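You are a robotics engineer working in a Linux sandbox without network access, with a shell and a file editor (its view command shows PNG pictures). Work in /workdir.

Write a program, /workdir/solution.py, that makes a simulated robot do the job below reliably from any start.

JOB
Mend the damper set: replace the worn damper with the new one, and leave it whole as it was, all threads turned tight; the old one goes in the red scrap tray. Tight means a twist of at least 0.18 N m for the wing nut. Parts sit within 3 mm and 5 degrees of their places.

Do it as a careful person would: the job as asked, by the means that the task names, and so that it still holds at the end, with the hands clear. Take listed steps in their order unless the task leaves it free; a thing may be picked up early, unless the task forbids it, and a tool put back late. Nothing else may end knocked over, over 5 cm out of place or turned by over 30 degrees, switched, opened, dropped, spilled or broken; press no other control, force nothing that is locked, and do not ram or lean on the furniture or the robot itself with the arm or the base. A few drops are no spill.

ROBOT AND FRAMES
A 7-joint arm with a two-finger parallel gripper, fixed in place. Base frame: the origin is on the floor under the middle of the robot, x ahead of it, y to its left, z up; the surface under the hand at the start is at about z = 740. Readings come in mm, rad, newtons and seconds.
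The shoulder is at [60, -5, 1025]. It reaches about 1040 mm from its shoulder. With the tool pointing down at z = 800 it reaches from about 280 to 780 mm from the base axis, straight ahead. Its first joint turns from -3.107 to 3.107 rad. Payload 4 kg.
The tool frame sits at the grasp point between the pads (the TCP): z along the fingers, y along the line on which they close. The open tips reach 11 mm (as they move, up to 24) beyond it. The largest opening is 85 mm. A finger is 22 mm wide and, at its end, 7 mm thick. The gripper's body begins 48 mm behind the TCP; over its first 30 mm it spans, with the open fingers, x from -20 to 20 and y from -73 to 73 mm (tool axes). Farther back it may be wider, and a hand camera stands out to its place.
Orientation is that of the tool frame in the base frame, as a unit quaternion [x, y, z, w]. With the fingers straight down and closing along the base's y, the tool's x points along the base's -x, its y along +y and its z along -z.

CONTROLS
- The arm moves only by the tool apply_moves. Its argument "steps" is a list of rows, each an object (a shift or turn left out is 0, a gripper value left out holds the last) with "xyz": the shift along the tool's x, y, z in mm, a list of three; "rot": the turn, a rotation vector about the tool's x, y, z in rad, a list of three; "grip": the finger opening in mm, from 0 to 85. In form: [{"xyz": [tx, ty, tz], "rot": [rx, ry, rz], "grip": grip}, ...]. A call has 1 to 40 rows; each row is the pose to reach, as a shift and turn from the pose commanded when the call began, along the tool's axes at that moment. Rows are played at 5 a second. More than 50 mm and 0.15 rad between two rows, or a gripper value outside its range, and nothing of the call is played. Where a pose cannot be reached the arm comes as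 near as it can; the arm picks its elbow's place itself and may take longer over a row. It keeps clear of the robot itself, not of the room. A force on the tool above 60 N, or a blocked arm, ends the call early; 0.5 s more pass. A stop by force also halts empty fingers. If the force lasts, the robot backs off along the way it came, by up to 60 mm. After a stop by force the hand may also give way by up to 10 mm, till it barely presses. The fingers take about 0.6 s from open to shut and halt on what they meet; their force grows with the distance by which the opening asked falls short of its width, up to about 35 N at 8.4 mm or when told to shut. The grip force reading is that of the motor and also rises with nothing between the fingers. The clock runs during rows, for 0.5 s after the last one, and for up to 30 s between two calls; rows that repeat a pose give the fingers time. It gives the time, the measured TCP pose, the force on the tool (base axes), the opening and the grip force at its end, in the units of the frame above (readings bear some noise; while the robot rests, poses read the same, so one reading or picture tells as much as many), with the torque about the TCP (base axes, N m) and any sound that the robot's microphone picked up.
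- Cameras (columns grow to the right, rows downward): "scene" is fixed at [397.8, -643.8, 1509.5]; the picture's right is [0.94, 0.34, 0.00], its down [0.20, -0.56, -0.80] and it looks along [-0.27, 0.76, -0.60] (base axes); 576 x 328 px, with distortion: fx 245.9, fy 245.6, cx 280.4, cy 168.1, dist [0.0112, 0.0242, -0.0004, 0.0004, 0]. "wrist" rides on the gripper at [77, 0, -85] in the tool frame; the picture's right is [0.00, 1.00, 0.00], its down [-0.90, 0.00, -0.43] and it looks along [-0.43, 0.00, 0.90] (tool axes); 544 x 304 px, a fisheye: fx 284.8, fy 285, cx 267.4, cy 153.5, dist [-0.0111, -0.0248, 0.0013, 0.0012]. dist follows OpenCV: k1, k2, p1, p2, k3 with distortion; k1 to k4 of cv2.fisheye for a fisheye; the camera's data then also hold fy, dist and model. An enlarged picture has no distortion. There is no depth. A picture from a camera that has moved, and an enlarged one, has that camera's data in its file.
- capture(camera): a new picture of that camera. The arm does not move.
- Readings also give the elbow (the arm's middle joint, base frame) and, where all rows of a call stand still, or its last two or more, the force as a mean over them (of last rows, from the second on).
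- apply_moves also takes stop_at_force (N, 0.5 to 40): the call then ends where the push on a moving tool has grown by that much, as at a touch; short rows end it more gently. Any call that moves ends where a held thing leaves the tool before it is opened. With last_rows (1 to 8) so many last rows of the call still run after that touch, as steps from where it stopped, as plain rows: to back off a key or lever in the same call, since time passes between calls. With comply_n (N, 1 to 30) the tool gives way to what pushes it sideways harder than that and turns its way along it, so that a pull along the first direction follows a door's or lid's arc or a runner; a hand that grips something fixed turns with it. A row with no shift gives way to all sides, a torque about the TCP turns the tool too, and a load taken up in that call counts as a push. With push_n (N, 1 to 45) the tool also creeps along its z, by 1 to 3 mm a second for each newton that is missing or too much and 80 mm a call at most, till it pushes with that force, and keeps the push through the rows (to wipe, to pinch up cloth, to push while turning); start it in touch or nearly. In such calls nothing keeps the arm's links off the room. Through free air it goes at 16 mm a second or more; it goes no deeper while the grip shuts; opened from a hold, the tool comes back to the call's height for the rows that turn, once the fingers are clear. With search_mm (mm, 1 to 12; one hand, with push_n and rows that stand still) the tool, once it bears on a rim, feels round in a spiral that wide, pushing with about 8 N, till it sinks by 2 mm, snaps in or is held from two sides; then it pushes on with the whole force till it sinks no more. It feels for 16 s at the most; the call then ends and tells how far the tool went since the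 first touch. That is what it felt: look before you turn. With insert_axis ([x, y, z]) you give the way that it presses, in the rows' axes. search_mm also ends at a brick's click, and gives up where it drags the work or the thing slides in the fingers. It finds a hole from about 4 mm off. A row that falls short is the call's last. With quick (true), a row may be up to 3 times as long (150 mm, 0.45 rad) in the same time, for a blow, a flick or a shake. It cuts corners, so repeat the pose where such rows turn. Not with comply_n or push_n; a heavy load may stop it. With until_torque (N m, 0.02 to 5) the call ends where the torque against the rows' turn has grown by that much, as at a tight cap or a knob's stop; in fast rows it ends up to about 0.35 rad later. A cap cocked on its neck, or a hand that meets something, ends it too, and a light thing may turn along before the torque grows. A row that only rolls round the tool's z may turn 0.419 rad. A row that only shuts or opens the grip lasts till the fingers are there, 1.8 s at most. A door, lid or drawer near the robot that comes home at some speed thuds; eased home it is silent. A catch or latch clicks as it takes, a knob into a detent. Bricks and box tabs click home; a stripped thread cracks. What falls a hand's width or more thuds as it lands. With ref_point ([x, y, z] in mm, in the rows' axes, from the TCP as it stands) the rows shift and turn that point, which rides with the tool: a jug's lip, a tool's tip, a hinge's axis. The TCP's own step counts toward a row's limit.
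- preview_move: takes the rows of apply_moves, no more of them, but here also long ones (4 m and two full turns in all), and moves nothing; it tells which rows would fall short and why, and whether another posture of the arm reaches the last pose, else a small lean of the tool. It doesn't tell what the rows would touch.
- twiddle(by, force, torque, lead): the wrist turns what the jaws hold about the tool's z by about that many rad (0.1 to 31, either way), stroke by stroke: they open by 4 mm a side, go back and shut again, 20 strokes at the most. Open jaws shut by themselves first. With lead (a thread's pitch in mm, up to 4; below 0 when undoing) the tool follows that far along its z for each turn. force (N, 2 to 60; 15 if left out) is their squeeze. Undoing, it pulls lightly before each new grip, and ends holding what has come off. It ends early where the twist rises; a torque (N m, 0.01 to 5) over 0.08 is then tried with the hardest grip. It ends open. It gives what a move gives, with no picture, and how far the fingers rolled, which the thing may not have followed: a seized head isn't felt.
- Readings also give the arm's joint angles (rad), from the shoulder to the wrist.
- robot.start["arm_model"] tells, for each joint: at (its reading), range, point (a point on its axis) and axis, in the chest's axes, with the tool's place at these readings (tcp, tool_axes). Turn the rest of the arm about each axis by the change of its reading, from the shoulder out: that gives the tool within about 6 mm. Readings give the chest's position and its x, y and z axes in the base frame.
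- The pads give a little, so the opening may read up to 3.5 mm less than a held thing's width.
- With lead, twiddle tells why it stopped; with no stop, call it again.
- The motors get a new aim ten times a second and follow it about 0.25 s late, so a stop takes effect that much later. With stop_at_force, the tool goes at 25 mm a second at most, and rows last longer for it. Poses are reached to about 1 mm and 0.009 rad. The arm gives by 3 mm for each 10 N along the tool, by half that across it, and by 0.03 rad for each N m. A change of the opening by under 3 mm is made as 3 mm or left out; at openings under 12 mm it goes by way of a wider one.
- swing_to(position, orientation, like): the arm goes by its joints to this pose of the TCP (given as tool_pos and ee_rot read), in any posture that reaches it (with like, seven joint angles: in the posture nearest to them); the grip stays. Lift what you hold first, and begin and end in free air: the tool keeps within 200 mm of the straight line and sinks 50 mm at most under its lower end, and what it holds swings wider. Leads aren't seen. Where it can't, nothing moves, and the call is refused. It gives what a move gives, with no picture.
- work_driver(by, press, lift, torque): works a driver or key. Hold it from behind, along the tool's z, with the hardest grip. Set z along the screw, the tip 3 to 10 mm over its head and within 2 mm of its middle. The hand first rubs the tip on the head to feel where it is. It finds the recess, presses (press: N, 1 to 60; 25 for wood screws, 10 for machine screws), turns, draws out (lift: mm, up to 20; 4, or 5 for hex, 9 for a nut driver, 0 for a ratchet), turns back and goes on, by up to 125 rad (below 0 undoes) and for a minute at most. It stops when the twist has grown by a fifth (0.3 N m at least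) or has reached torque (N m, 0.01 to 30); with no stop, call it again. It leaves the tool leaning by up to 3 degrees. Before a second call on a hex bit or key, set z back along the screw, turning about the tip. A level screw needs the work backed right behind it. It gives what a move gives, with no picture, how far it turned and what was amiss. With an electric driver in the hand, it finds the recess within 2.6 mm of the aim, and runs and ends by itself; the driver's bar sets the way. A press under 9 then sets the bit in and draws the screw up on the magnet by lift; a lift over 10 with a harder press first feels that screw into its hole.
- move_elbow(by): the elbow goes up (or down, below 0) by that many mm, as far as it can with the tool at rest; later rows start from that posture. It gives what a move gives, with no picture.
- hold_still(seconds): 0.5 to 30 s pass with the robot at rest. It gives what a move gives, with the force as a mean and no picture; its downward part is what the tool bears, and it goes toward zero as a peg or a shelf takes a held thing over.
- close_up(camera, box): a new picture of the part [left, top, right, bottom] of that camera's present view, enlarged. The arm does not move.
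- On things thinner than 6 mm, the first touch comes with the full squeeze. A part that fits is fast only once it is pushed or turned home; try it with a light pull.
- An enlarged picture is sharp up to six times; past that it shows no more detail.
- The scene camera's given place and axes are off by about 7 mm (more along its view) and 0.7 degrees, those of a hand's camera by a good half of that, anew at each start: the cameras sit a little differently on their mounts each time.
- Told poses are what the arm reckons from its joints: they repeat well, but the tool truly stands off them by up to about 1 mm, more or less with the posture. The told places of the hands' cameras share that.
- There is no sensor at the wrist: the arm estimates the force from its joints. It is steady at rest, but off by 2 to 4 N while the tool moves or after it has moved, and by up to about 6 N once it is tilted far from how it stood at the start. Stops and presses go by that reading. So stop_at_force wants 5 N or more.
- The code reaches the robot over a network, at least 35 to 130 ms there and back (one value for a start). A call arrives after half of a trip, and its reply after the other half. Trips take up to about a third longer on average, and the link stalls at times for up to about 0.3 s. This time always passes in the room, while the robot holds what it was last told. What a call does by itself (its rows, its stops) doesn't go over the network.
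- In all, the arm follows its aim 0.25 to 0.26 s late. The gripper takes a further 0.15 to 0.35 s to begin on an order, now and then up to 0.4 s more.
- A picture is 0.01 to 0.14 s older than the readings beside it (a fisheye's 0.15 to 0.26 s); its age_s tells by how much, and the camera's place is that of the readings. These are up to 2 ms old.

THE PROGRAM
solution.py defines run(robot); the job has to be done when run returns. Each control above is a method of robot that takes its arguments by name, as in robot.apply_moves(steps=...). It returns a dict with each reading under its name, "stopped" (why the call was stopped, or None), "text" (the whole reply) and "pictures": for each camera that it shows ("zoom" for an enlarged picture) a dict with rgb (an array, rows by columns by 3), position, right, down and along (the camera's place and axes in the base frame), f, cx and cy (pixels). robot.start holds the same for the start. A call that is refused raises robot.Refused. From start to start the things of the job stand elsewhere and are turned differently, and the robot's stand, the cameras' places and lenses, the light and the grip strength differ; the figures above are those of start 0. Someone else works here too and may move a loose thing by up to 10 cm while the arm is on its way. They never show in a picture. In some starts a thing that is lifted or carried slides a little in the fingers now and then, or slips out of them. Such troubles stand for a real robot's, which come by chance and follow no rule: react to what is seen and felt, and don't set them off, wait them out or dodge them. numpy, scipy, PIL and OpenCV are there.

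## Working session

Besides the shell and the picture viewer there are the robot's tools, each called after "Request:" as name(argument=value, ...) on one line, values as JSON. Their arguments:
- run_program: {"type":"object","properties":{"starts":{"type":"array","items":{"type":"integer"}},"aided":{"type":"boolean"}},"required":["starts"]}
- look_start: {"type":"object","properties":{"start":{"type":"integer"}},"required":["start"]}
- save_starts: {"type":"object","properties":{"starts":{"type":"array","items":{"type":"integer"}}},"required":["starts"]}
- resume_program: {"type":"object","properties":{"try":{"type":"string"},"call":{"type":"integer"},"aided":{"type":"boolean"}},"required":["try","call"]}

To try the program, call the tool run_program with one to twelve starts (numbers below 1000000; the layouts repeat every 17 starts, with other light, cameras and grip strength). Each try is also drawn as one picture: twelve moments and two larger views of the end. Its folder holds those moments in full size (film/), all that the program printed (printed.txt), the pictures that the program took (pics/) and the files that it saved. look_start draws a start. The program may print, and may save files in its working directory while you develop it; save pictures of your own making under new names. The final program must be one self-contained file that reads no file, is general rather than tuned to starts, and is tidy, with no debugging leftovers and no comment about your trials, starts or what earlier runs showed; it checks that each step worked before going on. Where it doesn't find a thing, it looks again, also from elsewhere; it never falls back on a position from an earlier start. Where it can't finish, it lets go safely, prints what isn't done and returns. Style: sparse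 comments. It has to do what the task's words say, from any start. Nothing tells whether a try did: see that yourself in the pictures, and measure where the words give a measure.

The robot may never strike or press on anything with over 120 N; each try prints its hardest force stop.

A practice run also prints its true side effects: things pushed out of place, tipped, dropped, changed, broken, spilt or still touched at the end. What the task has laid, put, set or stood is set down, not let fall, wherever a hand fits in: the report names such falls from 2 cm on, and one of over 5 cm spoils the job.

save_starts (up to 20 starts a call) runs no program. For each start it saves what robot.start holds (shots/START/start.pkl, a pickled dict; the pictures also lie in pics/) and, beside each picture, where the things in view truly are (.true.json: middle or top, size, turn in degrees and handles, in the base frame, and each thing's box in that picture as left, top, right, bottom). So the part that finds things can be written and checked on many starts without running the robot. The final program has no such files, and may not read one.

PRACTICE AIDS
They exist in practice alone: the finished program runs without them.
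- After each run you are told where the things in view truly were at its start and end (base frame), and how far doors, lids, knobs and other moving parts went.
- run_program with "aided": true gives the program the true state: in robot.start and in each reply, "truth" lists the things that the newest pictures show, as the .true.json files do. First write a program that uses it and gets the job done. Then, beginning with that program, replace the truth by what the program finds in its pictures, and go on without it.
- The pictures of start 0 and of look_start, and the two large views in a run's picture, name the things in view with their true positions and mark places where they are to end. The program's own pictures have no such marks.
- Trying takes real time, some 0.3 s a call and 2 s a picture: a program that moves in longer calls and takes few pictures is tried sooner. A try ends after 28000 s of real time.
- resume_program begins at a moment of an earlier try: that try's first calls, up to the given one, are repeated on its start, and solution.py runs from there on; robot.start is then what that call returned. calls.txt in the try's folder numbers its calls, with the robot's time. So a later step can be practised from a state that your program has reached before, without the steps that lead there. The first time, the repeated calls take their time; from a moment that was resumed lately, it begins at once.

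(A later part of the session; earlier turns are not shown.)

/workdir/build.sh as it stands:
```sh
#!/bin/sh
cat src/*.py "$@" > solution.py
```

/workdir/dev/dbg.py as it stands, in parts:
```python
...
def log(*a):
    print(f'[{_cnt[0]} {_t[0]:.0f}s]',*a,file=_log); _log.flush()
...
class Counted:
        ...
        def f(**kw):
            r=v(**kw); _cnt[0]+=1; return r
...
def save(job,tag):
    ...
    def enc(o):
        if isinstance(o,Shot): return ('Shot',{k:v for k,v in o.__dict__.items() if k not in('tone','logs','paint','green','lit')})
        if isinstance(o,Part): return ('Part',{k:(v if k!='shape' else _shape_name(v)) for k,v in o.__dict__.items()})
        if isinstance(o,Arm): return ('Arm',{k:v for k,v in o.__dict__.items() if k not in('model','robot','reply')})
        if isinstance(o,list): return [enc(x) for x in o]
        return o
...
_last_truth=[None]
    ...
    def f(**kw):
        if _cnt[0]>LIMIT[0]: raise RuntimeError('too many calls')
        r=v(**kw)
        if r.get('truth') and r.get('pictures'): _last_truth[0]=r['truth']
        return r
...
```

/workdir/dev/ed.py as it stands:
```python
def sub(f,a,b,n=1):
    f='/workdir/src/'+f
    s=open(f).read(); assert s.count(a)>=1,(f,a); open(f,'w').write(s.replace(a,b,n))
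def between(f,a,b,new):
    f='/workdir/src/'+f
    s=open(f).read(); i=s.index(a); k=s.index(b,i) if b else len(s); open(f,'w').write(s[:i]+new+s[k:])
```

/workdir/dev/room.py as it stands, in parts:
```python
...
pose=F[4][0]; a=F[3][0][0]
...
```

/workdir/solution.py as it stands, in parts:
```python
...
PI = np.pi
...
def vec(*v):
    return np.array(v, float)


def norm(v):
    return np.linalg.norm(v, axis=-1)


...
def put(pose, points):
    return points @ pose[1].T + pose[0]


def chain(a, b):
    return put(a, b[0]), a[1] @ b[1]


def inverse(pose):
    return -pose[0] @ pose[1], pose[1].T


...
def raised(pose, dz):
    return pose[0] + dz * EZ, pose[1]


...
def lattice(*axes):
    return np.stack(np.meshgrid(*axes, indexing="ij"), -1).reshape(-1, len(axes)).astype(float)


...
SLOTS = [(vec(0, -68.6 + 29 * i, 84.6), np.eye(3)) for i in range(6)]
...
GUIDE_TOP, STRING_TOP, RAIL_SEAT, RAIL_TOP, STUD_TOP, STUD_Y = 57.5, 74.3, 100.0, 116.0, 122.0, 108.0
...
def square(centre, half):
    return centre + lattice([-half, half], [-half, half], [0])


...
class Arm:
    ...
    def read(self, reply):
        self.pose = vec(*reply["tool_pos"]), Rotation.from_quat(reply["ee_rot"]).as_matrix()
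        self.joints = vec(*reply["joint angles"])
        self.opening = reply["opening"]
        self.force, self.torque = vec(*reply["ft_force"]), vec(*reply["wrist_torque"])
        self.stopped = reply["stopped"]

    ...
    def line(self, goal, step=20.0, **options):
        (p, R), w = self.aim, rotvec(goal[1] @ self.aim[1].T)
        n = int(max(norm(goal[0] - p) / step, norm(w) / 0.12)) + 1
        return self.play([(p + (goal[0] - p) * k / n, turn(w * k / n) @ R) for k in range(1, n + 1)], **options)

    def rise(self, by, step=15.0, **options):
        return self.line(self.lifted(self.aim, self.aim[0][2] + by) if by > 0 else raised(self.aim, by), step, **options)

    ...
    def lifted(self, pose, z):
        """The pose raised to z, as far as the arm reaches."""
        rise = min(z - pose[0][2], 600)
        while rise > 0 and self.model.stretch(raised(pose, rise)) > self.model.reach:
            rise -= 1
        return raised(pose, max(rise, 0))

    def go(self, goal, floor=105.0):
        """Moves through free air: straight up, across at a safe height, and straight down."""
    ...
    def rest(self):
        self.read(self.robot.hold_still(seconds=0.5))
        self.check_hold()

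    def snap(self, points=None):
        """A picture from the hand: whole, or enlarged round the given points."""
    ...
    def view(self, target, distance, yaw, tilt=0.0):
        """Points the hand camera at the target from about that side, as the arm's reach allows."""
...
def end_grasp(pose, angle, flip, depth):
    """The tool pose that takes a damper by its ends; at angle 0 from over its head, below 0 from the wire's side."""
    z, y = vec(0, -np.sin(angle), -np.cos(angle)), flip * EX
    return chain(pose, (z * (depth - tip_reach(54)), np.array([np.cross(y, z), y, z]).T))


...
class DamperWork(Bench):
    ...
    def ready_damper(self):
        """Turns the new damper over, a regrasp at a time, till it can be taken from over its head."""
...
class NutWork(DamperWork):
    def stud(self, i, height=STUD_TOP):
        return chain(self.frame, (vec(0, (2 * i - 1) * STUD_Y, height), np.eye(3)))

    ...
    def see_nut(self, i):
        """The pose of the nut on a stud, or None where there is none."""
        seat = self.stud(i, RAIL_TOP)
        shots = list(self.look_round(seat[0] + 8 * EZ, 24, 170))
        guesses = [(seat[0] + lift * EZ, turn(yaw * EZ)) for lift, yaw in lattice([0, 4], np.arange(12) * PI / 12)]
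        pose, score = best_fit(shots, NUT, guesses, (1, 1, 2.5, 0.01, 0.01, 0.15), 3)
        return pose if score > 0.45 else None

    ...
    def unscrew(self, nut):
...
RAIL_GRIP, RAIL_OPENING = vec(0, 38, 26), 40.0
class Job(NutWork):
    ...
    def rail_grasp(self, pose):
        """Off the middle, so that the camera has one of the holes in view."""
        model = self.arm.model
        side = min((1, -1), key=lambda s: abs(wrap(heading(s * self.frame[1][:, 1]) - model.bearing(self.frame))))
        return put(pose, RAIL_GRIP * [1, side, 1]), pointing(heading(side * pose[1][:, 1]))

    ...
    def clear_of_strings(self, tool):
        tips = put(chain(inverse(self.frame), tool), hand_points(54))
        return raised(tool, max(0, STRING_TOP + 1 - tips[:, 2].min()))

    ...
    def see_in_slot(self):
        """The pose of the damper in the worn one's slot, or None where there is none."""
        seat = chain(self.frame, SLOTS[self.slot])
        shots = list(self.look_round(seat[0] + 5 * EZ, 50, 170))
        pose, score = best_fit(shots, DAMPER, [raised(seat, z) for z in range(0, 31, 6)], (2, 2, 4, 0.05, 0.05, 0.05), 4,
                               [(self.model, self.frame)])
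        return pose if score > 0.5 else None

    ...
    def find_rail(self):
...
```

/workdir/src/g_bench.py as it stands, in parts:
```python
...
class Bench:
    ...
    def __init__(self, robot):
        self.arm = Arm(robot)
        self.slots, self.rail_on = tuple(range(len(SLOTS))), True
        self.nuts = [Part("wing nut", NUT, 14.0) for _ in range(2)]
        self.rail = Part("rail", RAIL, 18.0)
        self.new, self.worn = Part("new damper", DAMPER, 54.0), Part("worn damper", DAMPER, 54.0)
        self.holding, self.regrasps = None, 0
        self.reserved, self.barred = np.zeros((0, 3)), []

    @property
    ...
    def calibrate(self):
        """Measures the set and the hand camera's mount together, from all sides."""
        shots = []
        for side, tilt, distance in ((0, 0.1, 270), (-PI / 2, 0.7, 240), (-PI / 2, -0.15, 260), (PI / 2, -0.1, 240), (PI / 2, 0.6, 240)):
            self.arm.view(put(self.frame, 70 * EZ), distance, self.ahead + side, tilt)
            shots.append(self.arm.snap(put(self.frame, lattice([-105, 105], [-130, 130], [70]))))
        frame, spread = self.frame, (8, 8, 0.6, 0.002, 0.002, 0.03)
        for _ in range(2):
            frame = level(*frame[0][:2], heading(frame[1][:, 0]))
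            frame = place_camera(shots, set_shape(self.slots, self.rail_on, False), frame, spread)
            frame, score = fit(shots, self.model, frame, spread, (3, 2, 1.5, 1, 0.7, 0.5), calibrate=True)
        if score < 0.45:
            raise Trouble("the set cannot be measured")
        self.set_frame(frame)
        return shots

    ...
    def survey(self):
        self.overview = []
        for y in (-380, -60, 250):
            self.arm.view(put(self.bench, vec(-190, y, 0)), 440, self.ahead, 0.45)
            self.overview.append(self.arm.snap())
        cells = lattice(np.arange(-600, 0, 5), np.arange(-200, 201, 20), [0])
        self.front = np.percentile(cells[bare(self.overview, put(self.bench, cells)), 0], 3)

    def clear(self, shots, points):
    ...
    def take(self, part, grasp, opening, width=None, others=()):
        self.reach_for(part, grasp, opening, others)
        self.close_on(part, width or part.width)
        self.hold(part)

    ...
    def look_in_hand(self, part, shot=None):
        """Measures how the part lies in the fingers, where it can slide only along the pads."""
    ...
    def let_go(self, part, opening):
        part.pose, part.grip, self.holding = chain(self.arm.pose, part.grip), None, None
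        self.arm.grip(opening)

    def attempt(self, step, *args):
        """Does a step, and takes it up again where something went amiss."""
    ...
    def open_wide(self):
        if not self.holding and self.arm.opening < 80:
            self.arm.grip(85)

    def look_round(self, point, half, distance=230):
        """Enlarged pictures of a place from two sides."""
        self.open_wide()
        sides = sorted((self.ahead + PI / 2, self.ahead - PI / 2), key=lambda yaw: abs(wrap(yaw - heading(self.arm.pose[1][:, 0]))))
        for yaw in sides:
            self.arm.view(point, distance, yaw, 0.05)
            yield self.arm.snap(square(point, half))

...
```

View /workdir/pics/a.png

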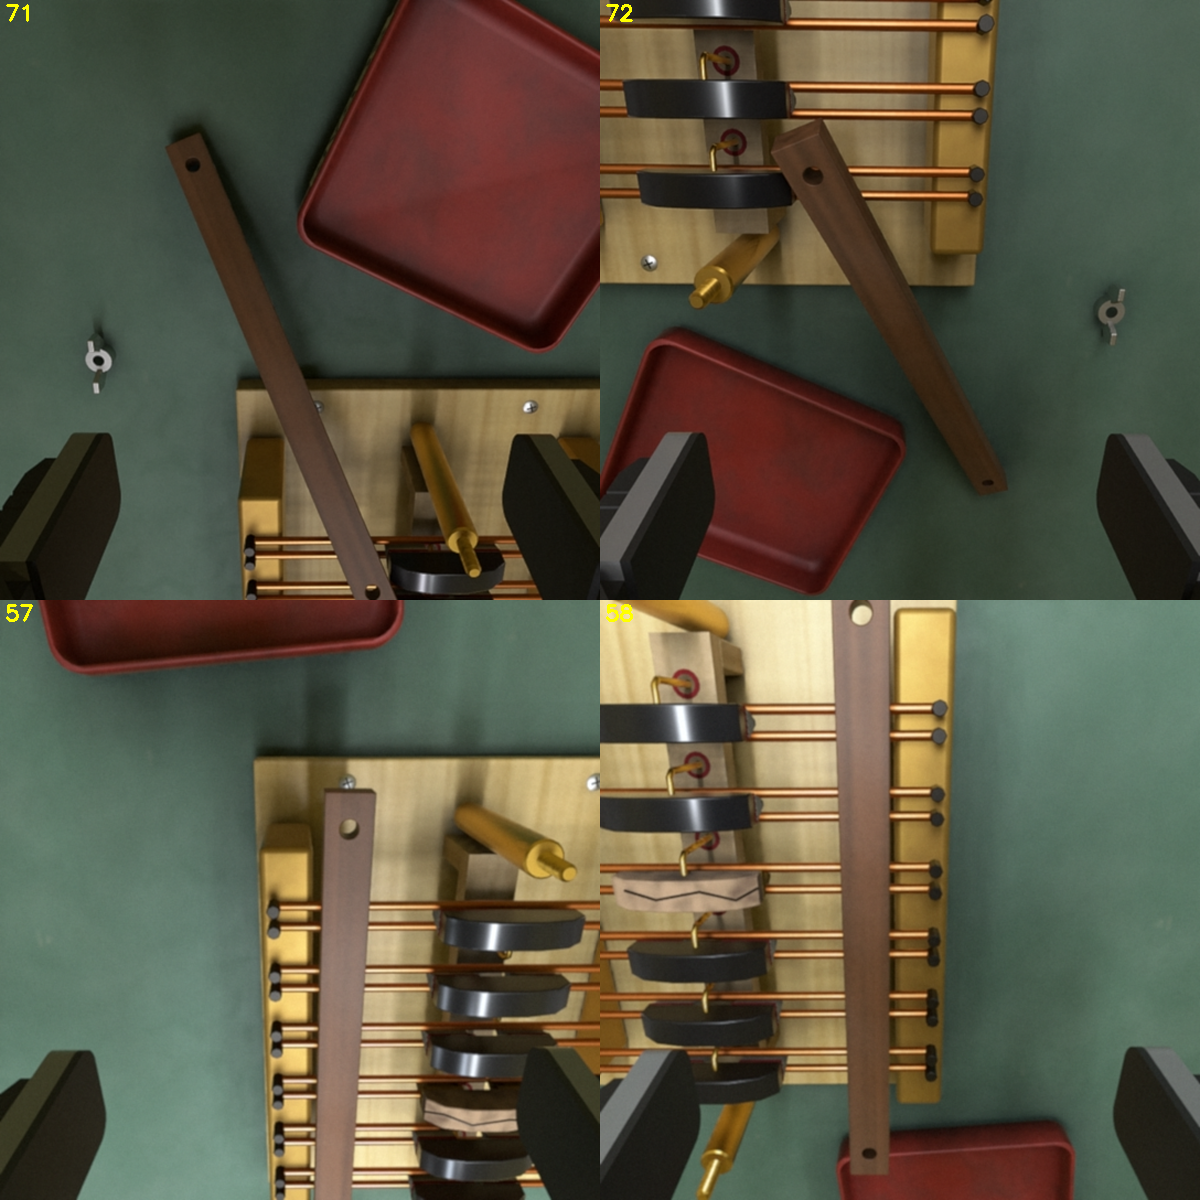

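```bash
cd /workdir && cp -r src src_027 && cat > /tmp/p.py <<'E'
exec(open('/workdir/dev/ed.py').read())
sub('g_bench.py',"""            shots.append(self.arm.snap(put(self.frame, lattice([-105, 105], [-130, 130], [70]))))
""","""            shots.append(self.arm.snap(put(self.frame, lattice([-105, 105], [-130, 130], [70]))))
            self.before.append((self.arm.aim, self.arm.snap()))
""")
sub('g_bench.py',"""        self.overview = []
        for y in (-380, -60, 250):
            self.arm.view(put(self.bench, vec(-190, y, 0)), 440, self.ahead, 0.45)
            self.overview.append(self.arm.snap())
""","""        self.overview = []
        for y in (-380, -60, 250):
            self.arm.view(put(self.bench, vec(-190, y, 0)), 440, self.ahead, 0.45)
            self.overview.append(self.arm.snap())
            if len(self.before) < 8:
                self.before.append((self.arm.aim, self.overview[-1]))
""")
sub('g_bench.py',"""        self.reserved, self.barred = np.zeros((0, 3)), []
""","""        self.reserved, self.barred, self.before = np.zeros((0, 3)), [], []
""")
E
python /tmp/p.py
sed -i "s/        if isinstance(o,list): return \[enc(x) for x in o\]/        if isinstance(o,list): return [enc(x) for x in o]\n        if isinstance(o,tuple) and any(isinstance(x,Shot) for x in o): return [enc(x) for x in o]/" dev/dbg.py
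cat > dev/e5.py <<'E'
def run(robot):
    j=Job(Counted(robot)); arm=j.arm
    rng=np.random.default_rng(int(robot.start['pictures']['wrist']['rgb'].sum())%100000)
    def things(name):
        return [t for t in (_last_truth[0] or []) if t['name']==name]
    def record(tag,parts):
        seen={}
        j.open_wide(); now=[]
        for aim,old in j.before:
            arm.go(aim,70); now.append(arm.snap())
            for t in _last_truth[0] or []:
                if 'centre' in t: seen[(t['name'],tuple(t['centre']))]=t
        out=dict(now=[s.no for s in now],before=[s.no for _,s in j.before],truth=list(seen.values()),parts=[],frame=j.frame,mount=arm.mount.copy())
        for part,name in parts:
            c=[t for t in seen.values() if t['name']==name]
            if not c: log('unseen',name); continue
            t=min(c,key=lambda t:norm(vec(*t['centre'])[:2]-part.pose[0][:2])); p=vec(*t['centre'])
            big=part is j.rail
            shots=list(j.look_round(p,140 if big else 55,300 if big else 190))
            arm.view(p,300 if big else 190,j.ahead,0.1); shots.append(arm.snap(square(p,140 if big else 55)))
            out['parts'].append(dict(name=name,last=part.pose,truth=t,shots=[s.no for s in shots]))
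            log('DROP',name,put(inverse(j.frame),part.pose[0]),'->',put(inverse(j.frame),p),t['yaw'],t['tilt'])
        pickle.dump(out,open(f'data_{tag}.pickle','wb')); save(j,tag)
    def drop(part,offset):
        goal=(arm.aim[0]+offset,arm.aim[1])
        try: arm.line(arm.lifted(raised(goal,-20),goal[0][2]))
        except Trouble: pass
        j.let_go(part,min(arm.opening+12,85)); arm.rest(); arm.rise(20)
    def disc(r0,r1,mid=None,spread=PI):
        a=(rng.uniform(-spread,spread)+(mid or 0))+j.ahead
        return rng.uniform(r0,r1)*vec(np.cos(a),np.sin(a),0)
    def safely(f,*a):
        try: f(*a)
        except Trouble:
            if j.holding: j.let_go(j.holding,85)
            arm.aim=arm.pose; arm.rise(25)
    j.attempt(j.prepare); j.attempt(j.ready_damper)
    def nut(i):
        n=j.nuts[i]; n.pose=j.see_nut(i); j.unscrew(n); arm.rise(12)
        side=np.sign(put(inverse(j.bench),j.stud(i)[0])[1])
        drop(n,disc(4,80,side*2.3,1.0))
    for i in (0,1): safely(nut,i)
    record('nuts',[(n,'wing nut') for n in j.nuts])
    for n in j.nuts: n.pose=None
    j.attempt(j.rail_off)
    def worn():
        w=j.worn; j.slots=tuple(i for i in j.slots if i!=j.slot); w.pose=j.see_in_slot()
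        grasps=[end_grasp(w.pose,-0.6,flip,5) for flip in (1,-1)]
        j.take(w,j.clear_of_strings(min(grasps,key=lambda pose:pose[1][2,0])),66,others=[(j.model,j.frame)]); arm.rise(74,5.0)
        drop(w,disc(10,200,1.7,0.5))
    safely(worn)
    def new():
        n=j.new; j.take(n,j.ready_damper(),66); arm.rise(35); j.look_in_hand(n)
        arm.go(chain(raised(chain(j.frame,SLOTS[j.slot]),76),inverse(n.grip)))
        drop(n,disc(0,110,PI,0.6)*(rng.random()<0.75))
    safely(new)
    record('dampers',[(j.worn,'worn damper'),(j.new,'new damper')])
    def rail():
        r=j.rail; j.find_rail(); j.take(r,j.rail_grasp(r.pose),RAIL_OPENING); arm.rise(30)
        arm.go(chain(raised(j.frame,RAIL_SEAT+30),inverse(r.grip)))
        drop(r,disc(2,130,PI,0.9))
    safely(rail)
    record('rail',[(j.rail,'damper rail')])
E
./build.sh dev/dbg.py dev/e5.py && python -c "import ast;ast.parse(open('/workdir/solution.py').read())"
```

```text
(no output)
```

Request:
run_program(starts=[0,2,10,12,13,14,15,16,1,6,11,3], aided=true)

```text
start 0: the program ran to its end; ended at 1063 s after 656 calls; force stops 0; side effects: none; picture: runs/028_start0/film.png
truly, at the start (base frame, mm): damper middle [580.0, 281.0, 802.0], turned -90.0 degrees; damper middle [580.0, 252.0, 802.0], turned -90.0 degrees; damper middle [580.0, 223.0, 802.0], turned -90.0 degrees; new damper middle [650.0, 60.0, 750.0], turned 94.0 degrees; damper middle [580.0, 165.0, 802.0], turned -90.0 degrees; damper middle [580.0, 136.0, 802.0], turned -90.0 degrees; damper rail middle [580.0, 210.0, 848.0], turned -90.0 degrees; wing nut middle [580.0, 318.0, 865.0], turned -90.0 degrees; wing nut middle [580.0, 102.0, 865.0], turned -90.0 degrees; worn damper middle [580.0, 194.0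, 802.0], turned -90.0 degrees; red scrap tray top [577.0, 476.0, 744.0], turned 97.0 degrees; damper stand middle [624.0, -24.0, 766.0], turned -103.0 degrees; key slip middle [590.0, -99.0, 757.0], turned 0.0 degrees; scrap tray middle [577.0, 476.0, 752.0], turned -83.0 degrees
truly, at the end (base frame, mm): damper middle [580.0, 282.0, 802.0], turned -90.0 degrees; damper middle [580.0, 252.0, 802.0], turned -90.0 degrees; damper middle [580.0, 223.0, 802.0], turned -90.0 degrees; new damper middle [517.0, 199.0, 813.0], turned -90.0 degrees; damper middle [580.0, 165.0, 802.0], turned -90.0 degrees; damper middle [580.0, 137.0, 802.0], turned -90.0 degrees; damper rail middle [537.0, 178.0, 829.0], turned -99.0 degrees; wing nut middle [591.0, 372.0, 746.0], turned 51.0 degrees; wing nut middle [577.0, -2.0, 747.0], turned 96.0 degrees; worn damper middle [492.0, 386.0, 751.0], turned 130.0 degrees; red scrap tray top [577.0, 477.0, 744.0], turned 97.0 degrees; damper stand middle [624.0, -25.0, 766.0], turned -102.0 degrees; key slip middle [590.0, -99.0, 757.0], turned 0.0 degrees; leaflet middle [909.0, 173.0, 873.0], turned -88.0 degrees; scrap tray middle [577.0, 477.0, 752.0], turned -83.0 degrees; bass key block middle [562.0, -157.0, 784.0], turned -90.0 degrees

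start 2: the program ran to its end; ended at 1028 s after 657 calls; force stops 0; side effects: worn damper was let fall 4 cm into its place; picture: runs/028_start2/film.png
truly, at the start (base frame, mm): damper middle [680.0, 232.0, 802.0], turned -90.0 degrees; damper middle [680.0, 203.0, 802.0], turned -90.0 degrees; damper middle [680.0, 174.0, 802.0], turned -90.0 degrees; new damper middle [700.0, -39.0, 751.0], turned -100.0 degrees; damper middle [680.0, 116.0, 802.0], turned -90.0 degrees; damper middle [680.0, 87.0, 802.0], turned -90.0 degrees; damper rail middle [680.0, 160.0, 848.0], turned -90.0 degrees; wing nut middle [680.0, 268.0, 865.0], turned -90.0 degrees; wing nut middle [680.0, 52.0, 865.0], turned -90.0 degrees; worn damper middle [680.0, 145.0, 802.0], turned -90.0 degrees; red scrap tray top [621.0, 398.0, 744.0], turned 83.0 degrees
truly, at the end (base frame, mm): damper middle [680.0, 232.0, 802.0], turned -90.0 degrees; damper middle [680.0, 202.0, 802.0], turned -90.0 degrees; damper middle [680.0, 174.0, 802.0], turned -90.0 degrees; new damper middle [613.0, 247.0, 825.0], turned 113.0 degrees; damper middle [680.0, 116.0, 802.0], turned -90.0 degrees; damper middle [680.0, 87.0, 802.0], turned -90.0 degrees; damper rail middle [537.0, 168.0, 749.0], turned -98.0 degrees; wing nut middle [622.0, 310.0, 751.0], turned 63.0 degrees; wing nut middle [653.0, -8.0, 749.0], turned -117.0 degrees; worn damper middle [626.0, 97.0, 825.0], turned -14.0 degrees; red scrap tray top [621.0, 398.0, 744.0], turned 83.0 degrees; scrap tray middle [621.0, 398.0, 752.0], turned -97.0 degrees; damper stand middle [745.0, -69.0, 766.0], turned -86.0 degrees; key slip middle [690.0, -149.0, 757.0], turned 0.0 degrees; leaflet middle [967.0,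 211.0, 873.0], turned -90.0 degrees; bass key block middle [662.0, -207.0, 784.0], turned -90.0 degrees

start 10: the program crashed; ended at 197 s after 116 calls; force stops 0; side effects: none; picture: runs/028_start10/film.png
truly, at the start (base frame, mm): damper middle [680.0, 232.0, 802.0], turned -90.0 degrees; damper middle [680.0, 203.0, 802.0], turned -90.0 degrees; damper middle [680.0, 174.0, 802.0], turned -90.0 degrees; new damper middle [681.0, -52.0, 751.0], turned 73.0 degrees; damper middle [680.0, 116.0, 802.0], turned -90.0 degrees; damper middle [680.0, 87.0, 802.0], turned -90.0 degrees; damper rail middle [680.0, 160.0, 848.0], turned -90.0 degrees; wing nut middle [680.0, 268.0, 865.0], turned -90.0 degrees; wing nut middle [680.0, 52.0, 865.0], turned -90.0 degrees; worn damper middle [680.0, 145.0, 802.0], turned -90.0 degrees; red scrap tray top [695.0, 423.0, 744.0], turned 109.0 degrees; damper stand middle [610.0, -49.0, 766.0], turned -117.0 degrees; bass key block middle [662.0, -207.0, 784.0], turned -90.0 degrees; key slip middle [690.0, -149.0, 757.0], turned 0.0 degrees
truly, at the end (base frame, mm): damper middle [680.0, 232.0, 802.0], turned -90.0 degrees; damper middle [680.0, 203.0, 802.0], turned -90.0 degrees; damper middle [680.0, 174.0, 802.0], turned -90.0 degrees; new damper middle [681.0, -52.0, 751.0], turned 73.0 degrees; damper middle [680.0, 116.0, 802.0], turned -90.0 degrees; damper middle [680.0, 87.0, 802.0], turned -90.0 degrees; damper rail middle [680.0, 160.0, 848.0], turned -90.0 degrees; wing nut middle [680.0, 268.0, 865.0], turned -90.0 degrees; wing nut middle [680.0, 52.0, 865.0], turned -90.0 degrees; worn damper middle [680.0, 145.0, 802.0], turned -90.0 degrees; red scrap tray top [695.0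, 423.0, 744.0], turned 109.0 degrees; scrap tray middle [695.0, 423.0, 752.0], turned -71.0 degrees; damper stand middle [610.0, -49.0, 766.0], turned -117.0 degrees
Traceback (most recent call last):
  File "solution.py", line 1826, in run
    j.attempt(j.prepare); j.attempt(j.ready_damper)
                          ~~~~~~~~~^^^^^^^^^^^^^^^^
  File "solution.py", line 1786, in _attempt
    log('STEP',step.__name__,a); r=_att(self,step,*a); save(self,step.__name__+''.join(map(str,a))); return r
                                   ~~~~^^^^^^^^^^^^^^
  File "solution.py", line 1158, in attempt
    raise last
  File "solution.py", line 1152, in attempt
    return step(*args)
  File "solution.py", line 1318, in ready_damper
    grasp, width = self.best_grasp(part.pose, shots, turning_cost)
                   ~~~~~~~~~~~~~~~^^^^^^^^^^^^^^^^^^^^^^^^^^^^^^^^
  File "solution.py", line 1276, in best_grasp
    raise Trouble("there is no room to take the damper")
<run_path>.Trouble: there is no room to take the damper

start 12: the program ran to its end; ended at 1199 s after 779 calls; force stops 0; side effects: dm worn was dropped, not set down; worn damper was let fall 9 cm into its place; picture: runs/028_start12/film.png
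truly, at the start (base frame, mm): damper middle [644.0, -247.0, 802.0], turned -135.0 degrees; damper middle [624.0, -267.0, 802.0], turned -135.0 degrees; damper middle [603.0, -288.0, 802.0], turned -135.0 degrees; new damper middle [415.0, -394.0, 751.0], turned 15.0 degrees; damper middle [562.0, -329.0, 802.0], turned -135.0 degrees; damper middle [542.0, -349.0, 802.0], turned -135.0 degrees; damper rail middle [594.0, -297.0, 848.0], turned -135.0 degrees; wing nut middle [670.0, -221.0, 865.0], turned -135.0 degrees; wing nut middle [518.0, -373.0, 865.0], turned -135.0 degrees; worn damper middle [583.0, -308.0, 802.0], turned -135.0 degrees; red scrap tray top [789.0, -82.0, 744.0], turned 22.0 degrees
truly, at the end (base frame, mm): damper middle [644.0, -247.0, 802.0], turned -135.0 degrees; damper middle [624.0, -267.0, 802.0], turned -135.0 degrees; damper middle [603.0, -288.0, 802.0], turned -135.0 degrees; new damper middle [583.0, -308.0, 802.0], turned -135.0 degrees; damper middle [562.0, -329.0, 802.0], turned -135.0 degrees; damper middle [542.0, -349.0, 802.0], turned -135.0 degrees; damper rail middle [544.0, -294.0, 822.0], turned -135.0 degrees; wing nut middle [642.0, -130.0, 749.0], turned 4.0 degrees; wing nut middle [473.0, -360.0, 763.0], turned -152.0 degrees; worn damper middle [812.0, -70.0, 778.0], turned 141.0 degrees; red scrap tray top [789.0, -82.0, 744.0], turned 22.0 degrees; damper stand middle [453.0, -461.0, 766.0], turned -113.0 degrees; key slip middle [382.0, -523.0, 757.0], turned -45.0 degrees; leaflet middle [911.0, -429.0, 873.0], turned -127.0 degrees; bass key block middle [322.0, -544.0, 784.0], turned -135.0 degrees; scrap tray middle [789.0, -82.0, 752.0], turned -158.0 degrees

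start 13: the program ran to its end; ended at 1029 s after 674 calls; force stops 0; side effects: dm worn was dropped, not set down; worn damper was let fall 12 cm into its place; picture: runs/028_start13/film.png
truly, at the start (base frame, mm): damper middle [680.0, 232.0, 802.0], turned -90.0 degrees; damper middle [680.0, 203.0, 802.0], turned -90.0 degrees; damper middle [680.0, 174.0, 802.0], turned -90.0 degrees; new damper middle [578.0, 1.0, 751.0], turned 150.0 degrees; damper middle [680.0, 116.0, 802.0], turned -90.0 degrees; damper middle [680.0, 87.0, 802.0], turned -90.0 degrees; damper rail middle [680.0, 160.0, 848.0], turned -90.0 degrees; wing nut middle [680.0, 268.0, 865.0], turned -90.0 degrees; wing nut middle [680.0, 52.0, 865.0], turned -90.0 degrees; worn damper middle [680.0, 145.0, 802.0], turned -90.0 degrees; red scrap tray top [550.0, 392.0, 744.0], turned 108.0 degrees; key slip middle [690.0, -149.0, 757.0], turned 0.0 degrees; bass key block middle [662.0, -207.0, 784.0], turned -90.0 degrees; damper stand middle [768.0, -73.0, 766.0], turned -122.0 degrees
truly, at the end (base frame, mm): damper middle [680.0, 232.0, 802.0], turned -90.0 degrees; damper middle [680.0, 203.0, 802.0], turned -90.0 degrees; damper middle [680.0, 174.0, 802.0], turned -90.0 degrees; new damper middle [617.0, 155.0, 824.0], turned -138.0 degrees; damper middle [680.0, 116.0, 802.0], turned -90.0 degrees; damper middle [680.0, 87.0, 802.0], turned -90.0 degrees; damper rail middle [558.0, 172.0, 748.0], turned -89.0 degrees; wing nut middle [677.0, 342.0, 749.0], turned 113.0 degrees; wing nut middle [662.0, -15.0, 749.0], turned -108.0 degrees; worn damper middle [588.0, 356.0, 757.0], turned 89.0 degrees; red scrap tray top [550.0, 392.0, 744.0],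 turned 108.0 degrees; scrap tray middle [550.0, 392.0, 752.0], turned -72.0 degrees; damper stand middle [768.0, -73.0, 766.0], turned -122.0 degrees; key slip middle [690.0, -149.0, 757.0], turned 0.0 degrees; leaflet middle [986.0, 264.0, 873.0], turned -95.0 degrees; bass key block middle [662.0, -207.0, 784.0], turned -90.0 degrees

start 14: the program crashed; ended at 984 s after 697 calls; force stops 0; side effects: none; picture: runs/028_start14/film.png
truly, at the start (base frame, mm): damper middle [644.0, -247.0, 802.0], turned -135.0 degrees; damper middle [624.0, -267.0, 802.0], turned -135.0 degrees; damper middle [603.0, -288.0, 802.0], turned -135.0 degrees; new damper middle [435.0, -417.0, 751.0], turned -125.0 degrees; damper middle [562.0, -329.0, 802.0], turned -135.0 degrees; damper middle [542.0, -349.0, 802.0], turned -135.0 degrees; damper rail middle [594.0, -297.0, 848.0], turned -135.0 degrees; wing nut middle [670.0, -221.0, 865.0], turned -135.0 degrees; wing nut middle [518.0, -373.0, 865.0], turned -135.0 degrees; worn damper middle [583.0, -308.0, 802.0], turned -135.0 degrees; red scrap tray top [697.0, -44.0, 744.0], turned 61.0 degrees
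truly, at the end (base frame, mm): damper middle [644.0, -247.0, 802.0], turned -135.0 degrees; damper middle [624.0, -267.0, 802.0], turned -135.0 degrees; damper middle [603.0, -288.0, 802.0], turned -135.0 degrees; new damper middle [500.0, -106.0, 751.0], turned -104.0 degrees; damper middle [562.0, -329.0, 802.0], turned -135.0 degrees; damper middle [542.0, -349.0, 802.0], turned -135.0 degrees; damper rail middle [594.0, -297.0, 848.0], turned -135.0 degrees; wing nut middle [670.0, -221.0, 865.0], turned -135.0 degrees; wing nut middle [518.0, -373.0, 865.0], turned -135.0 degrees; worn damper middle [583.0, -308.0, 802.0], turned -135.0 degrees; red scrap tray top [697.0, -44.0, 744.0], turned 61.0 degrees; scrap tray middle [697.0, -44.0, 752.0], turned -119.0 degrees; damper stand middle [380.0, -429.0, 766.0], turned -123.0 degrees
Traceback (most recent call last):
  File "solution.py", line 1826, in run
    j.attempt(j.prepare); j.attempt(j.ready_damper)
                          ~~~~~~~~~^^^^^^^^^^^^^^^^
  File "solution.py", line 1786, in _attempt
    log('STEP',step.__name__,a); r=_att(self,step,*a); save(self,step.__name__+''.join(map(str,a))); return r
                                   ~~~~^^^^^^^^^^^^^^
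  File "solution.py", line 1158, in attempt
    raise last
  File "solution.py", line 1152, in attempt
    return step(*args)
  File "solution.py", line 1325, in ready_damper
    raise Trouble("the new damper does not come to lie right")
<run_path>.Trouble: the new damper does not come to lie right

start 15: the program crashed; ended at 895 s after 557 calls; force stops 0; side effects: none; picture: runs/028_start15/film.png
truly, at the start (base frame, mm): damper middle [630.0, 382.0, 802.0], turned -90.0 degrees; damper middle [630.0, 353.0, 802.0], turned -90.0 degrees; damper middle [630.0, 324.0, 802.0], turned -90.0 degrees; new damper middle [635.0, 62.0, 764.0], turned -65.0 degrees; damper middle [630.0, 266.0, 802.0], turned -90.0 degrees; damper middle [630.0, 237.0, 802.0], turned -90.0 degrees; damper rail middle [630.0, 310.0, 848.0], turned -90.0 degrees; wing nut middle [630.0, 418.0, 865.0], turned -90.0 degrees; wing nut middle [630.0, 202.0, 865.0], turned -90.0 degrees; worn damper middle [630.0, 295.0, 802.0], turned -90.0 degrees; red scrap tray top [609.0, 570.0, 744.0], turned 69.0 degrees; bass key block middle [612.0, -57.0, 784.0], turned -90.0 degrees; damper stand middle [537.0, 112.0, 766.0], turned -58.0 degrees; key slip middle [640.0, 1.0, 757.0], turned 0.0 degrees; natural key middle [690.0, -161.0, 755.0], turned -90.0 degrees; sharp key middle [716.0, -118.0, 759.0], turned -90.0 degrees
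truly, at the end (base frame, mm): damper middle [630.0, 382.0, 802.0], turned -90.0 degrees; damper middle [630.0, 353.0, 802.0], turned -90.0 degrees; damper middle [630.0, 324.0, 802.0], turned -90.0 degrees; new damper middle [370.0, 285.0, 751.0], turned -70.0 degrees; damper middle [630.0, 266.0, 802.0], turned -90.0 degrees; damper middle [630.0, 237.0, 802.0], turned -90.0 degrees; damper rail middle [403.0, 342.0, 748.0], turned -76.0 degrees; wing nut middle [591.0, 474.0, 746.0], turned 128.0 degrees; wing nut middle [594.0, 137.0, 747.0], turned 62.0 degrees; worn damper middle [630.0, 295.0, 802.0], turned -90.0 degrees; red scrap tray top [609.0, 572.0, 744.0], turned 69.0 degrees; leaflet middle [929.0, 405.0, 873.0], turned -85.0 degrees; damper stand middle [537.0, 112.0, 766.0], turned -58.0 degrees; scrap tray middle [609.0, 572.0, 752.0], turned -111.0 degrees; key slip middle [640.0, 1.0, 757.0], turned 0.0 degrees; name board middle [815.0, -60.0, 770.0], turned 0.0 degrees
Traceback (most recent call last):
  File "solution.py", line 1834, in run
    j.attempt(j.rail_off)
    ~~~~~~~~~^^^^^^^^^^^^
  File "solution.py", line 1786, in _attempt
    log('STEP',step.__name__,a); r=_att(self,step,*a); save(self,step.__name__+''.join(map(str,a))); return r
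                                   ~~~~^^^^^^^^^^^^^^
  File "solution.py", line 1158, in attempt
    raise last
  File "solution.py", line 1152, in attempt
    return step(*args)
  File "solution.py", line 1515, in rail_off
    return self.find_rail()
           ~~~~~~~~~~~~~~^^
  File "solution.py", line 1627, in find_rail
    raise Trouble("the rail is nowhere to be seen")
<run_path>.Trouble: the rail is nowhere to be seen

start 16: the program crashed; ended at 264 s after 178 calls; force stops 0; side effects: none; picture: runs/028_start16/film.png
truly, at the start (base frame, mm): damper middle [580.0, 382.0, 802.0], turned -90.0 degrees; damper middle [580.0, 353.0, 802.0], turned -90.0 degrees; damper middle [580.0, 324.0, 802.0], turned -90.0 degrees; new damper middle [465.0, 163.0, 750.0], turned -116.0 degrees; damper middle [580.0, 266.0, 802.0], turned -90.0 degrees; damper middle [580.0, 237.0, 802.0], turned -90.0 degrees; damper rail middle [580.0, 310.0, 848.0], turned -90.0 degrees; wing nut middle [580.0, 418.0, 865.0], turned -90.0 degrees; wing nut middle [580.0, 202.0, 865.0], turned -90.0 degrees; worn damper middle [580.0, 295.0, 802.0], turned -90.0 degrees; red scrap tray top [550.0, 545.0, 744.0], turned 101.0 degrees; damper stand middle [578.0, 70.0, 766.0], turned -78.0 degrees; key slip middle [590.0, 1.0, 757.0], turned 0.0 degrees; bass key block middle [562.0, -57.0, 784.0], turned -90.0 degrees; leaflet middle [826.0, 305.0, 873.0], turned -86.0 degrees; name board middle [765.0, -60.0, 770.0], turned 0.0 degrees
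truly, at the end (base frame, mm): damper middle [580.0, 382.0, 802.0], turned -90.0 degrees; damper middle [580.0, 353.0, 802.0], turned -90.0 degrees; damper middle [580.0, 324.0, 802.0], turned -90.0 degrees; new damper middle [297.0, 447.0, 764.0], turned 124.0 degrees; damper middle [580.0, 266.0, 802.0], turned -90.0 degrees; damper middle [580.0, 237.0, 802.0], turned -90.0 degrees; damper rail middle [580.0, 310.0, 848.0], turned -90.0 degrees; wing nut middle [580.0, 418.0, 865.0], turned -90.0 degrees; wing nut middle [580.0, 202.0, 865.0], turned -90.0 degrees; worn damper middle [580.0, 295.0, 802.0], turned -90.0 degrees; red scrap tray top [550.0, 545.0, 744.0], turned 101.0 degrees; scrap tray middle [550.0, 545.0, 752.0], turned -79.0 degrees
Traceback (most recent call last):
  File "solution.py", line 832, in swing
    self.read(self.robot.swing_to(position=p.tolist(), like=joints.tolist(),
              ~~~~~~~~~~~~~~~~~~~^^^^^^^^^^^^^^^^^^^^^^^^^^^^^^^^^^^^^^^^^^^
  File "solution.py", line 1776, in f
    r=v(**kw)
  File "solution.py", line 1727, in f
    r=v(**kw); _cnt[0]+=1; return r
Refused: it found no way there; nothing moved

During handling of the above exception, another exception occurred:

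Traceback (most recent call last):
  File "solution.py", line 1826, in run
    j.attempt(j.prepare); j.attempt(j.ready_damper)
                          ~~~~~~~~~^^^^^^^^^^^^^^^^
  File "solution.py", line 1786, in _attempt
    log('STEP',step.__name__,a); r=_att(self,step,*a); save(self,step.__name__+''.join(map(str,a))); return r
                                   ~~~~^^^^^^^^^^^^^^
  File "solution.py", line 1158, in attempt
    raise last
  File "solution.py", line 1152, in attempt
    return step(*args)
  File "solution.py", line 1309, in ready_damper
    shots = self.find_damper(part)
  File "solution.py", line 1254, in find_damper
    for felts in self.search(FELT_LOOK, 0.52, part.pose):
                 ~~~~~~~~~~~^^^^^^^^^^^^^^^^^^^^^^^^^^^^
  File "solution.py", line 1179, in search
    self.arm.view(place, 130 + half, self.ahead, 0.42)
    ~~~~~~~~~~~~~^^^^^^^^^^^^^^^^^^^^^^^^^^^^^^^^^^^^^
  File "solution.py", line 893, in view
    return self.go(pose, 70)
           ~~~~~~~^^^^^^^^^^
  File "solution.py", line 1691, in _w
    r=f(*a,**k); after(r,*a,**k); return r
  File "solution.py", line 812, in go
    self.swing(goal)
    ~~~~~~~~~~^^^^^^
  File "solution.py", line 1691, in _w
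    r=f(*a,**k); after(r,*a,**k); return r
  File "solution.py", line 835, in swing
    raise Trouble(f"the arm finds no way: {refusal}")
<run_path>.Trouble: the arm finds no way: it found no way there; nothing moved

start 1: the program ran to its end; ended at 1056 s after 680 calls; force stops 0; side effects: worn damper was let fall 3 cm into its place; picture: runs/028_start1/film.png
truly, at the start (base frame, mm): damper middle [331.0, -580.0, 802.0], turned 180.0 degrees; damper middle [302.0, -580.0, 802.0], turned 180.0 degrees; damper middle [273.0, -580.0, 802.0], turned 180.0 degrees; new damper middle [81.0, -598.0, 751.0], turned -81.0 degrees; damper middle [215.0, -580.0, 802.0], turned 180.0 degrees; damper middle [186.0, -580.0, 802.0], turned 180.0 degrees; damper rail middle [260.0, -580.0, 848.0], turned -180.0 degrees; wing nut middle [368.0, -580.0, 865.0], turned -180.0 degrees; wing nut middle [152.0, -580.0, 865.0], turned -180.0 degrees; worn damper middle [244.0, -580.0, 802.0], turned 180.0 degrees; red scrap tray top [500.0, -514.0, 744.0], turned 23.0 degrees; damper stand middle [66.0, -513.0, 766.0], turned 161.0 degrees; bass key block middle [-107.0, -562.0, 784.0], turned -180.0 degrees; key slip middle [-49.0, -590.0, 757.0], turned -90.0 degrees
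truly, at the end (base frame, mm): damper middle [331.0, -580.0, 802.0], turned 180.0 degrees; damper middle [302.0, -580.0, 802.0], turned -180.0 degrees; damper middle [274.0, -580.0, 802.0], turned -180.0 degrees; new damper middle [242.0, -532.0, 817.0], turned 134.0 degrees; damper middle [215.0, -580.0, 802.0], turned 180.0 degrees; damper middle [186.0, -580.0, 802.0], turned 180.0 degrees; damper rail middle [160.0, -519.0, 818.0], turned -175.0 degrees; wing nut middle [373.0, -542.0, 761.0], turned -8.0 degrees; wing nut middle [92.0, -583.0, 749.0], turned 160.0 degrees; worn damper middle [277.0, -583.0, 831.0], turned 180.0 degrees; red scrap tray top [500.0, -514.0, 744.0], turned 23.0 degrees; damper stand middle [66.0, -513.0, 766.0], turned 161.0 degrees; key slip middle [-49.0, -590.0, 757.0], turned -90.0 degrees; bass key block middle [-107.0, -562.0, 784.0], turned -180.0 degrees; leaflet middle [207.0, -870.0, 873.0], turned 170.0 degrees; name board middle [-110.0, -765.0, 770.0], turned -90.0 degrees

start 6: the program ran to its end; ended at 1791 s after 1167 calls; force stops 0; side effects: dm worn was dropped, not set down; worn damper was let fall 11 cm into its place; picture: runs/028_start6/film.png
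truly, at the start (base frame, mm): damper middle [381.0, -580.0, 802.0], turned 180.0 degrees; damper middle [352.0, -580.0, 802.0], turned 180.0 degrees; damper middle [323.0, -580.0, 802.0], turned 180.0 degrees; new damper middle [77.0, -585.0, 751.0], turned -65.0 degrees; damper middle [265.0, -580.0, 802.0], turned 180.0 degrees; damper middle [236.0, -580.0, 802.0], turned 180.0 degrees; damper rail middle [310.0, -580.0, 848.0], turned -180.0 degrees; wing nut middle [418.0, -580.0, 865.0], turned -180.0 degrees; wing nut middle [202.0, -580.0, 865.0], turned -180.0 degrees; worn damper middle [294.0, -580.0, 802.0], turned 180.0 degrees; red scrap tray top [581.0, -560.0, 744.0], turned 28.0 degrees; bass key block middle [-57.0, -562.0, 784.0], turned -180.0 degrees; key slip middle [1.0, -590.0, 757.0], turned -90.0 degrees; damper stand middle [67.0, -667.0, 766.0], turned 156.0 degrees
truly, at the end (base frame, mm): damper middle [381.0, -580.0, 802.0], turned -180.0 degrees; damper middle [352.0, -580.0, 802.0], turned 180.0 degrees; damper middle [323.0, -580.0, 802.0], turned 180.0 degrees; new damper middle [349.0, -379.0, 751.0], turned -150.0 degrees; damper middle [265.0, -580.0, 802.0], turned 180.0 degrees; damper middle [236.0, -580.0, 802.0], turned 180.0 degrees; damper rail middle [312.0, -516.0, 822.0], turned 179.0 degrees; wing nut middle [463.0, -590.0, 749.0], turned 10.0 degrees; wing nut middle [44.0, -474.0, 749.0], turned 18.0 degrees; worn damper middle [430.0, -311.0, 751.0], turned 163.0 degrees; red scrap tray top [581.0, -560.0, 744.0], turned 28.0 degrees; damper stand middle [67.0, -667.0, 766.0], turned 156.0 degrees; scrap tray middle [581.0, -560.0, 752.0], turned -152.0 degrees; key slip middle [1.0, -590.0, 757.0], turned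 -90.0 degrees; leaflet middle [446.0, -897.0, 873.0], turned -172.0 degrees; bass key block middle [-57.0, -562.0, 784.0], turned -180.0 degrees

start 11: the program ran to its end; ended at 1028 s after 665 calls; force stops 0; side effects: dm worn was dropped, not set down; worn damper was let fall 11 cm into its place; picture: runs/028_start11/film.png
truly, at the start (base frame, mm): damper middle [630.0, 332.0, 802.0], turned -90.0 degrees; damper middle [630.0, 303.0, 802.0], turned -90.0 degrees; damper middle [630.0, 274.0, 802.0], turned -90.0 degrees; new damper middle [521.0, 57.0, 751.0], turned -20.0 degrees; damper middle [630.0, 216.0, 802.0], turned -90.0 degrees; damper middle [630.0, 187.0, 802.0], turned -90.0 degrees; damper rail middle [630.0, 260.0, 848.0], turned -90.0 degrees; wing nut middle [630.0, 368.0, 865.0], turned -90.0 degrees; wing nut middle [630.0, 152.0, 865.0], turned -90.0 degrees; worn damper middle [630.0, 245.0, 802.0], turned -90.0 degrees; red scrap tray top [578.0, 517.0, 744.0], turned 77.0 degrees
truly, at the end (base frame, mm): damper middle [630.0, 331.0, 802.0], turned -90.0 degrees; damper middle [630.0, 303.0, 802.0], turned -90.0 degrees; damper middle [630.0, 273.0, 802.0], turned -90.0 degrees; new damper middle [571.0, 273.0, 803.0], turned -89.0 degrees; damper middle [630.0, 216.0, 802.0], turned -90.0 degrees; damper middle [630.0, 187.0, 802.0], turned -90.0 degrees; damper rail middle [588.0, 309.0, 834.0], turned -65.0 degrees; wing nut middle [600.0, 498.0, 751.0], turned 176.0 degrees; wing nut middle [585.0, 108.0, 750.0], turned -29.0 degrees; worn damper middle [625.0, 442.0, 758.0], turned -91.0 degrees; red scrap tray top [578.0, 518.0, 744.0], turned 77.0 degrees; leaflet middle [915.0,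 275.0, 873.0], turned -94.0 degrees; scrap tray middle [578.0, 518.0, 752.0], turned -103.0 degrees; damper stand middle [625.0, 72.0, 766.0], turned -85.0 degrees; key slip middle [640.0, -49.0, 757.0], turned 0.0 degrees

start 3: the program ran to its end; ended at 958 s after 631 calls; force stops 0; side effects: dm worn was dropped, not set down; worn damper was let fall 11 cm into its place; picture: runs/028_start3/film.png
truly, at the start (base frame, mm): damper middle [680.0, 232.0, 802.0], turned -90.0 degrees; damper middle [680.0, 203.0, 802.0], turned -90.0 degrees; damper middle [680.0, 174.0, 802.0], turned -90.0 degrees; new damper middle [565.0, -73.0, 751.0], turned -44.0 degrees; damper middle [680.0, 116.0, 802.0], turned -90.0 degrees; damper middle [680.0, 87.0, 802.0], turned -90.0 degrees; damper rail middle [680.0, 160.0, 848.0], turned -90.0 degrees; wing nut middle [680.0, 268.0, 865.0], turned -90.0 degrees; wing nut middle [680.0, 52.0, 865.0], turned -90.0 degrees; worn damper middle [680.0, 145.0, 802.0], turned -90.0 degrees; red scrap tray top [662.0, 395.0, 744.0], turned 85.0 degrees; bass key block middle [662.0, -207.0, 784.0], turned -90.0 degrees; damper stand middle [702.0, -45.0, 766.0], turned -116.0 degrees; key slip middle [690.0, -149.0, 757.0], turned 0.0 degrees
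truly, at the end (base frame, mm): damper middle [680.0, 232.0, 802.0], turned -90.0 degrees; damper middle [680.0, 203.0, 802.0], turned -90.0 degrees; damper middle [680.0, 174.0, 802.0], turned -90.0 degrees; new damper middle [656.0, 223.0, 815.0], turned -161.0 degrees; damper middle [680.0, 116.0, 802.0], turned -90.0 degrees; damper middle [680.0, 87.0, 802.0], turned -90.0 degrees; damper rail middle [618.0, 140.0, 822.0], turned -81.0 degrees; wing nut middle [648.0, 313.0, 747.0], turned 17.0 degrees; wing nut middle [625.0, 59.0, 760.0], turned 75.0 degrees; worn damper middle [694.0, 330.0, 758.0], turned 90.0 degrees; red scrap tray top [662.0, 396.0, 744.0], turned 85.0 degrees; damper stand middle [702.0, -45.0, 766.0], turned -116.0 degrees; leaflet middle [928.0, 232.0, 873.0], turned -97.0 degrees; scrap tray middle [662.0, 396.0, 752.0], turned -95.0 degrees; key slip middle [690.0, -149.0, 757.0], turned 0.0 degrees; bass key block middle [662.0, -207.0, 784.0], turned -90.0 degrees
```

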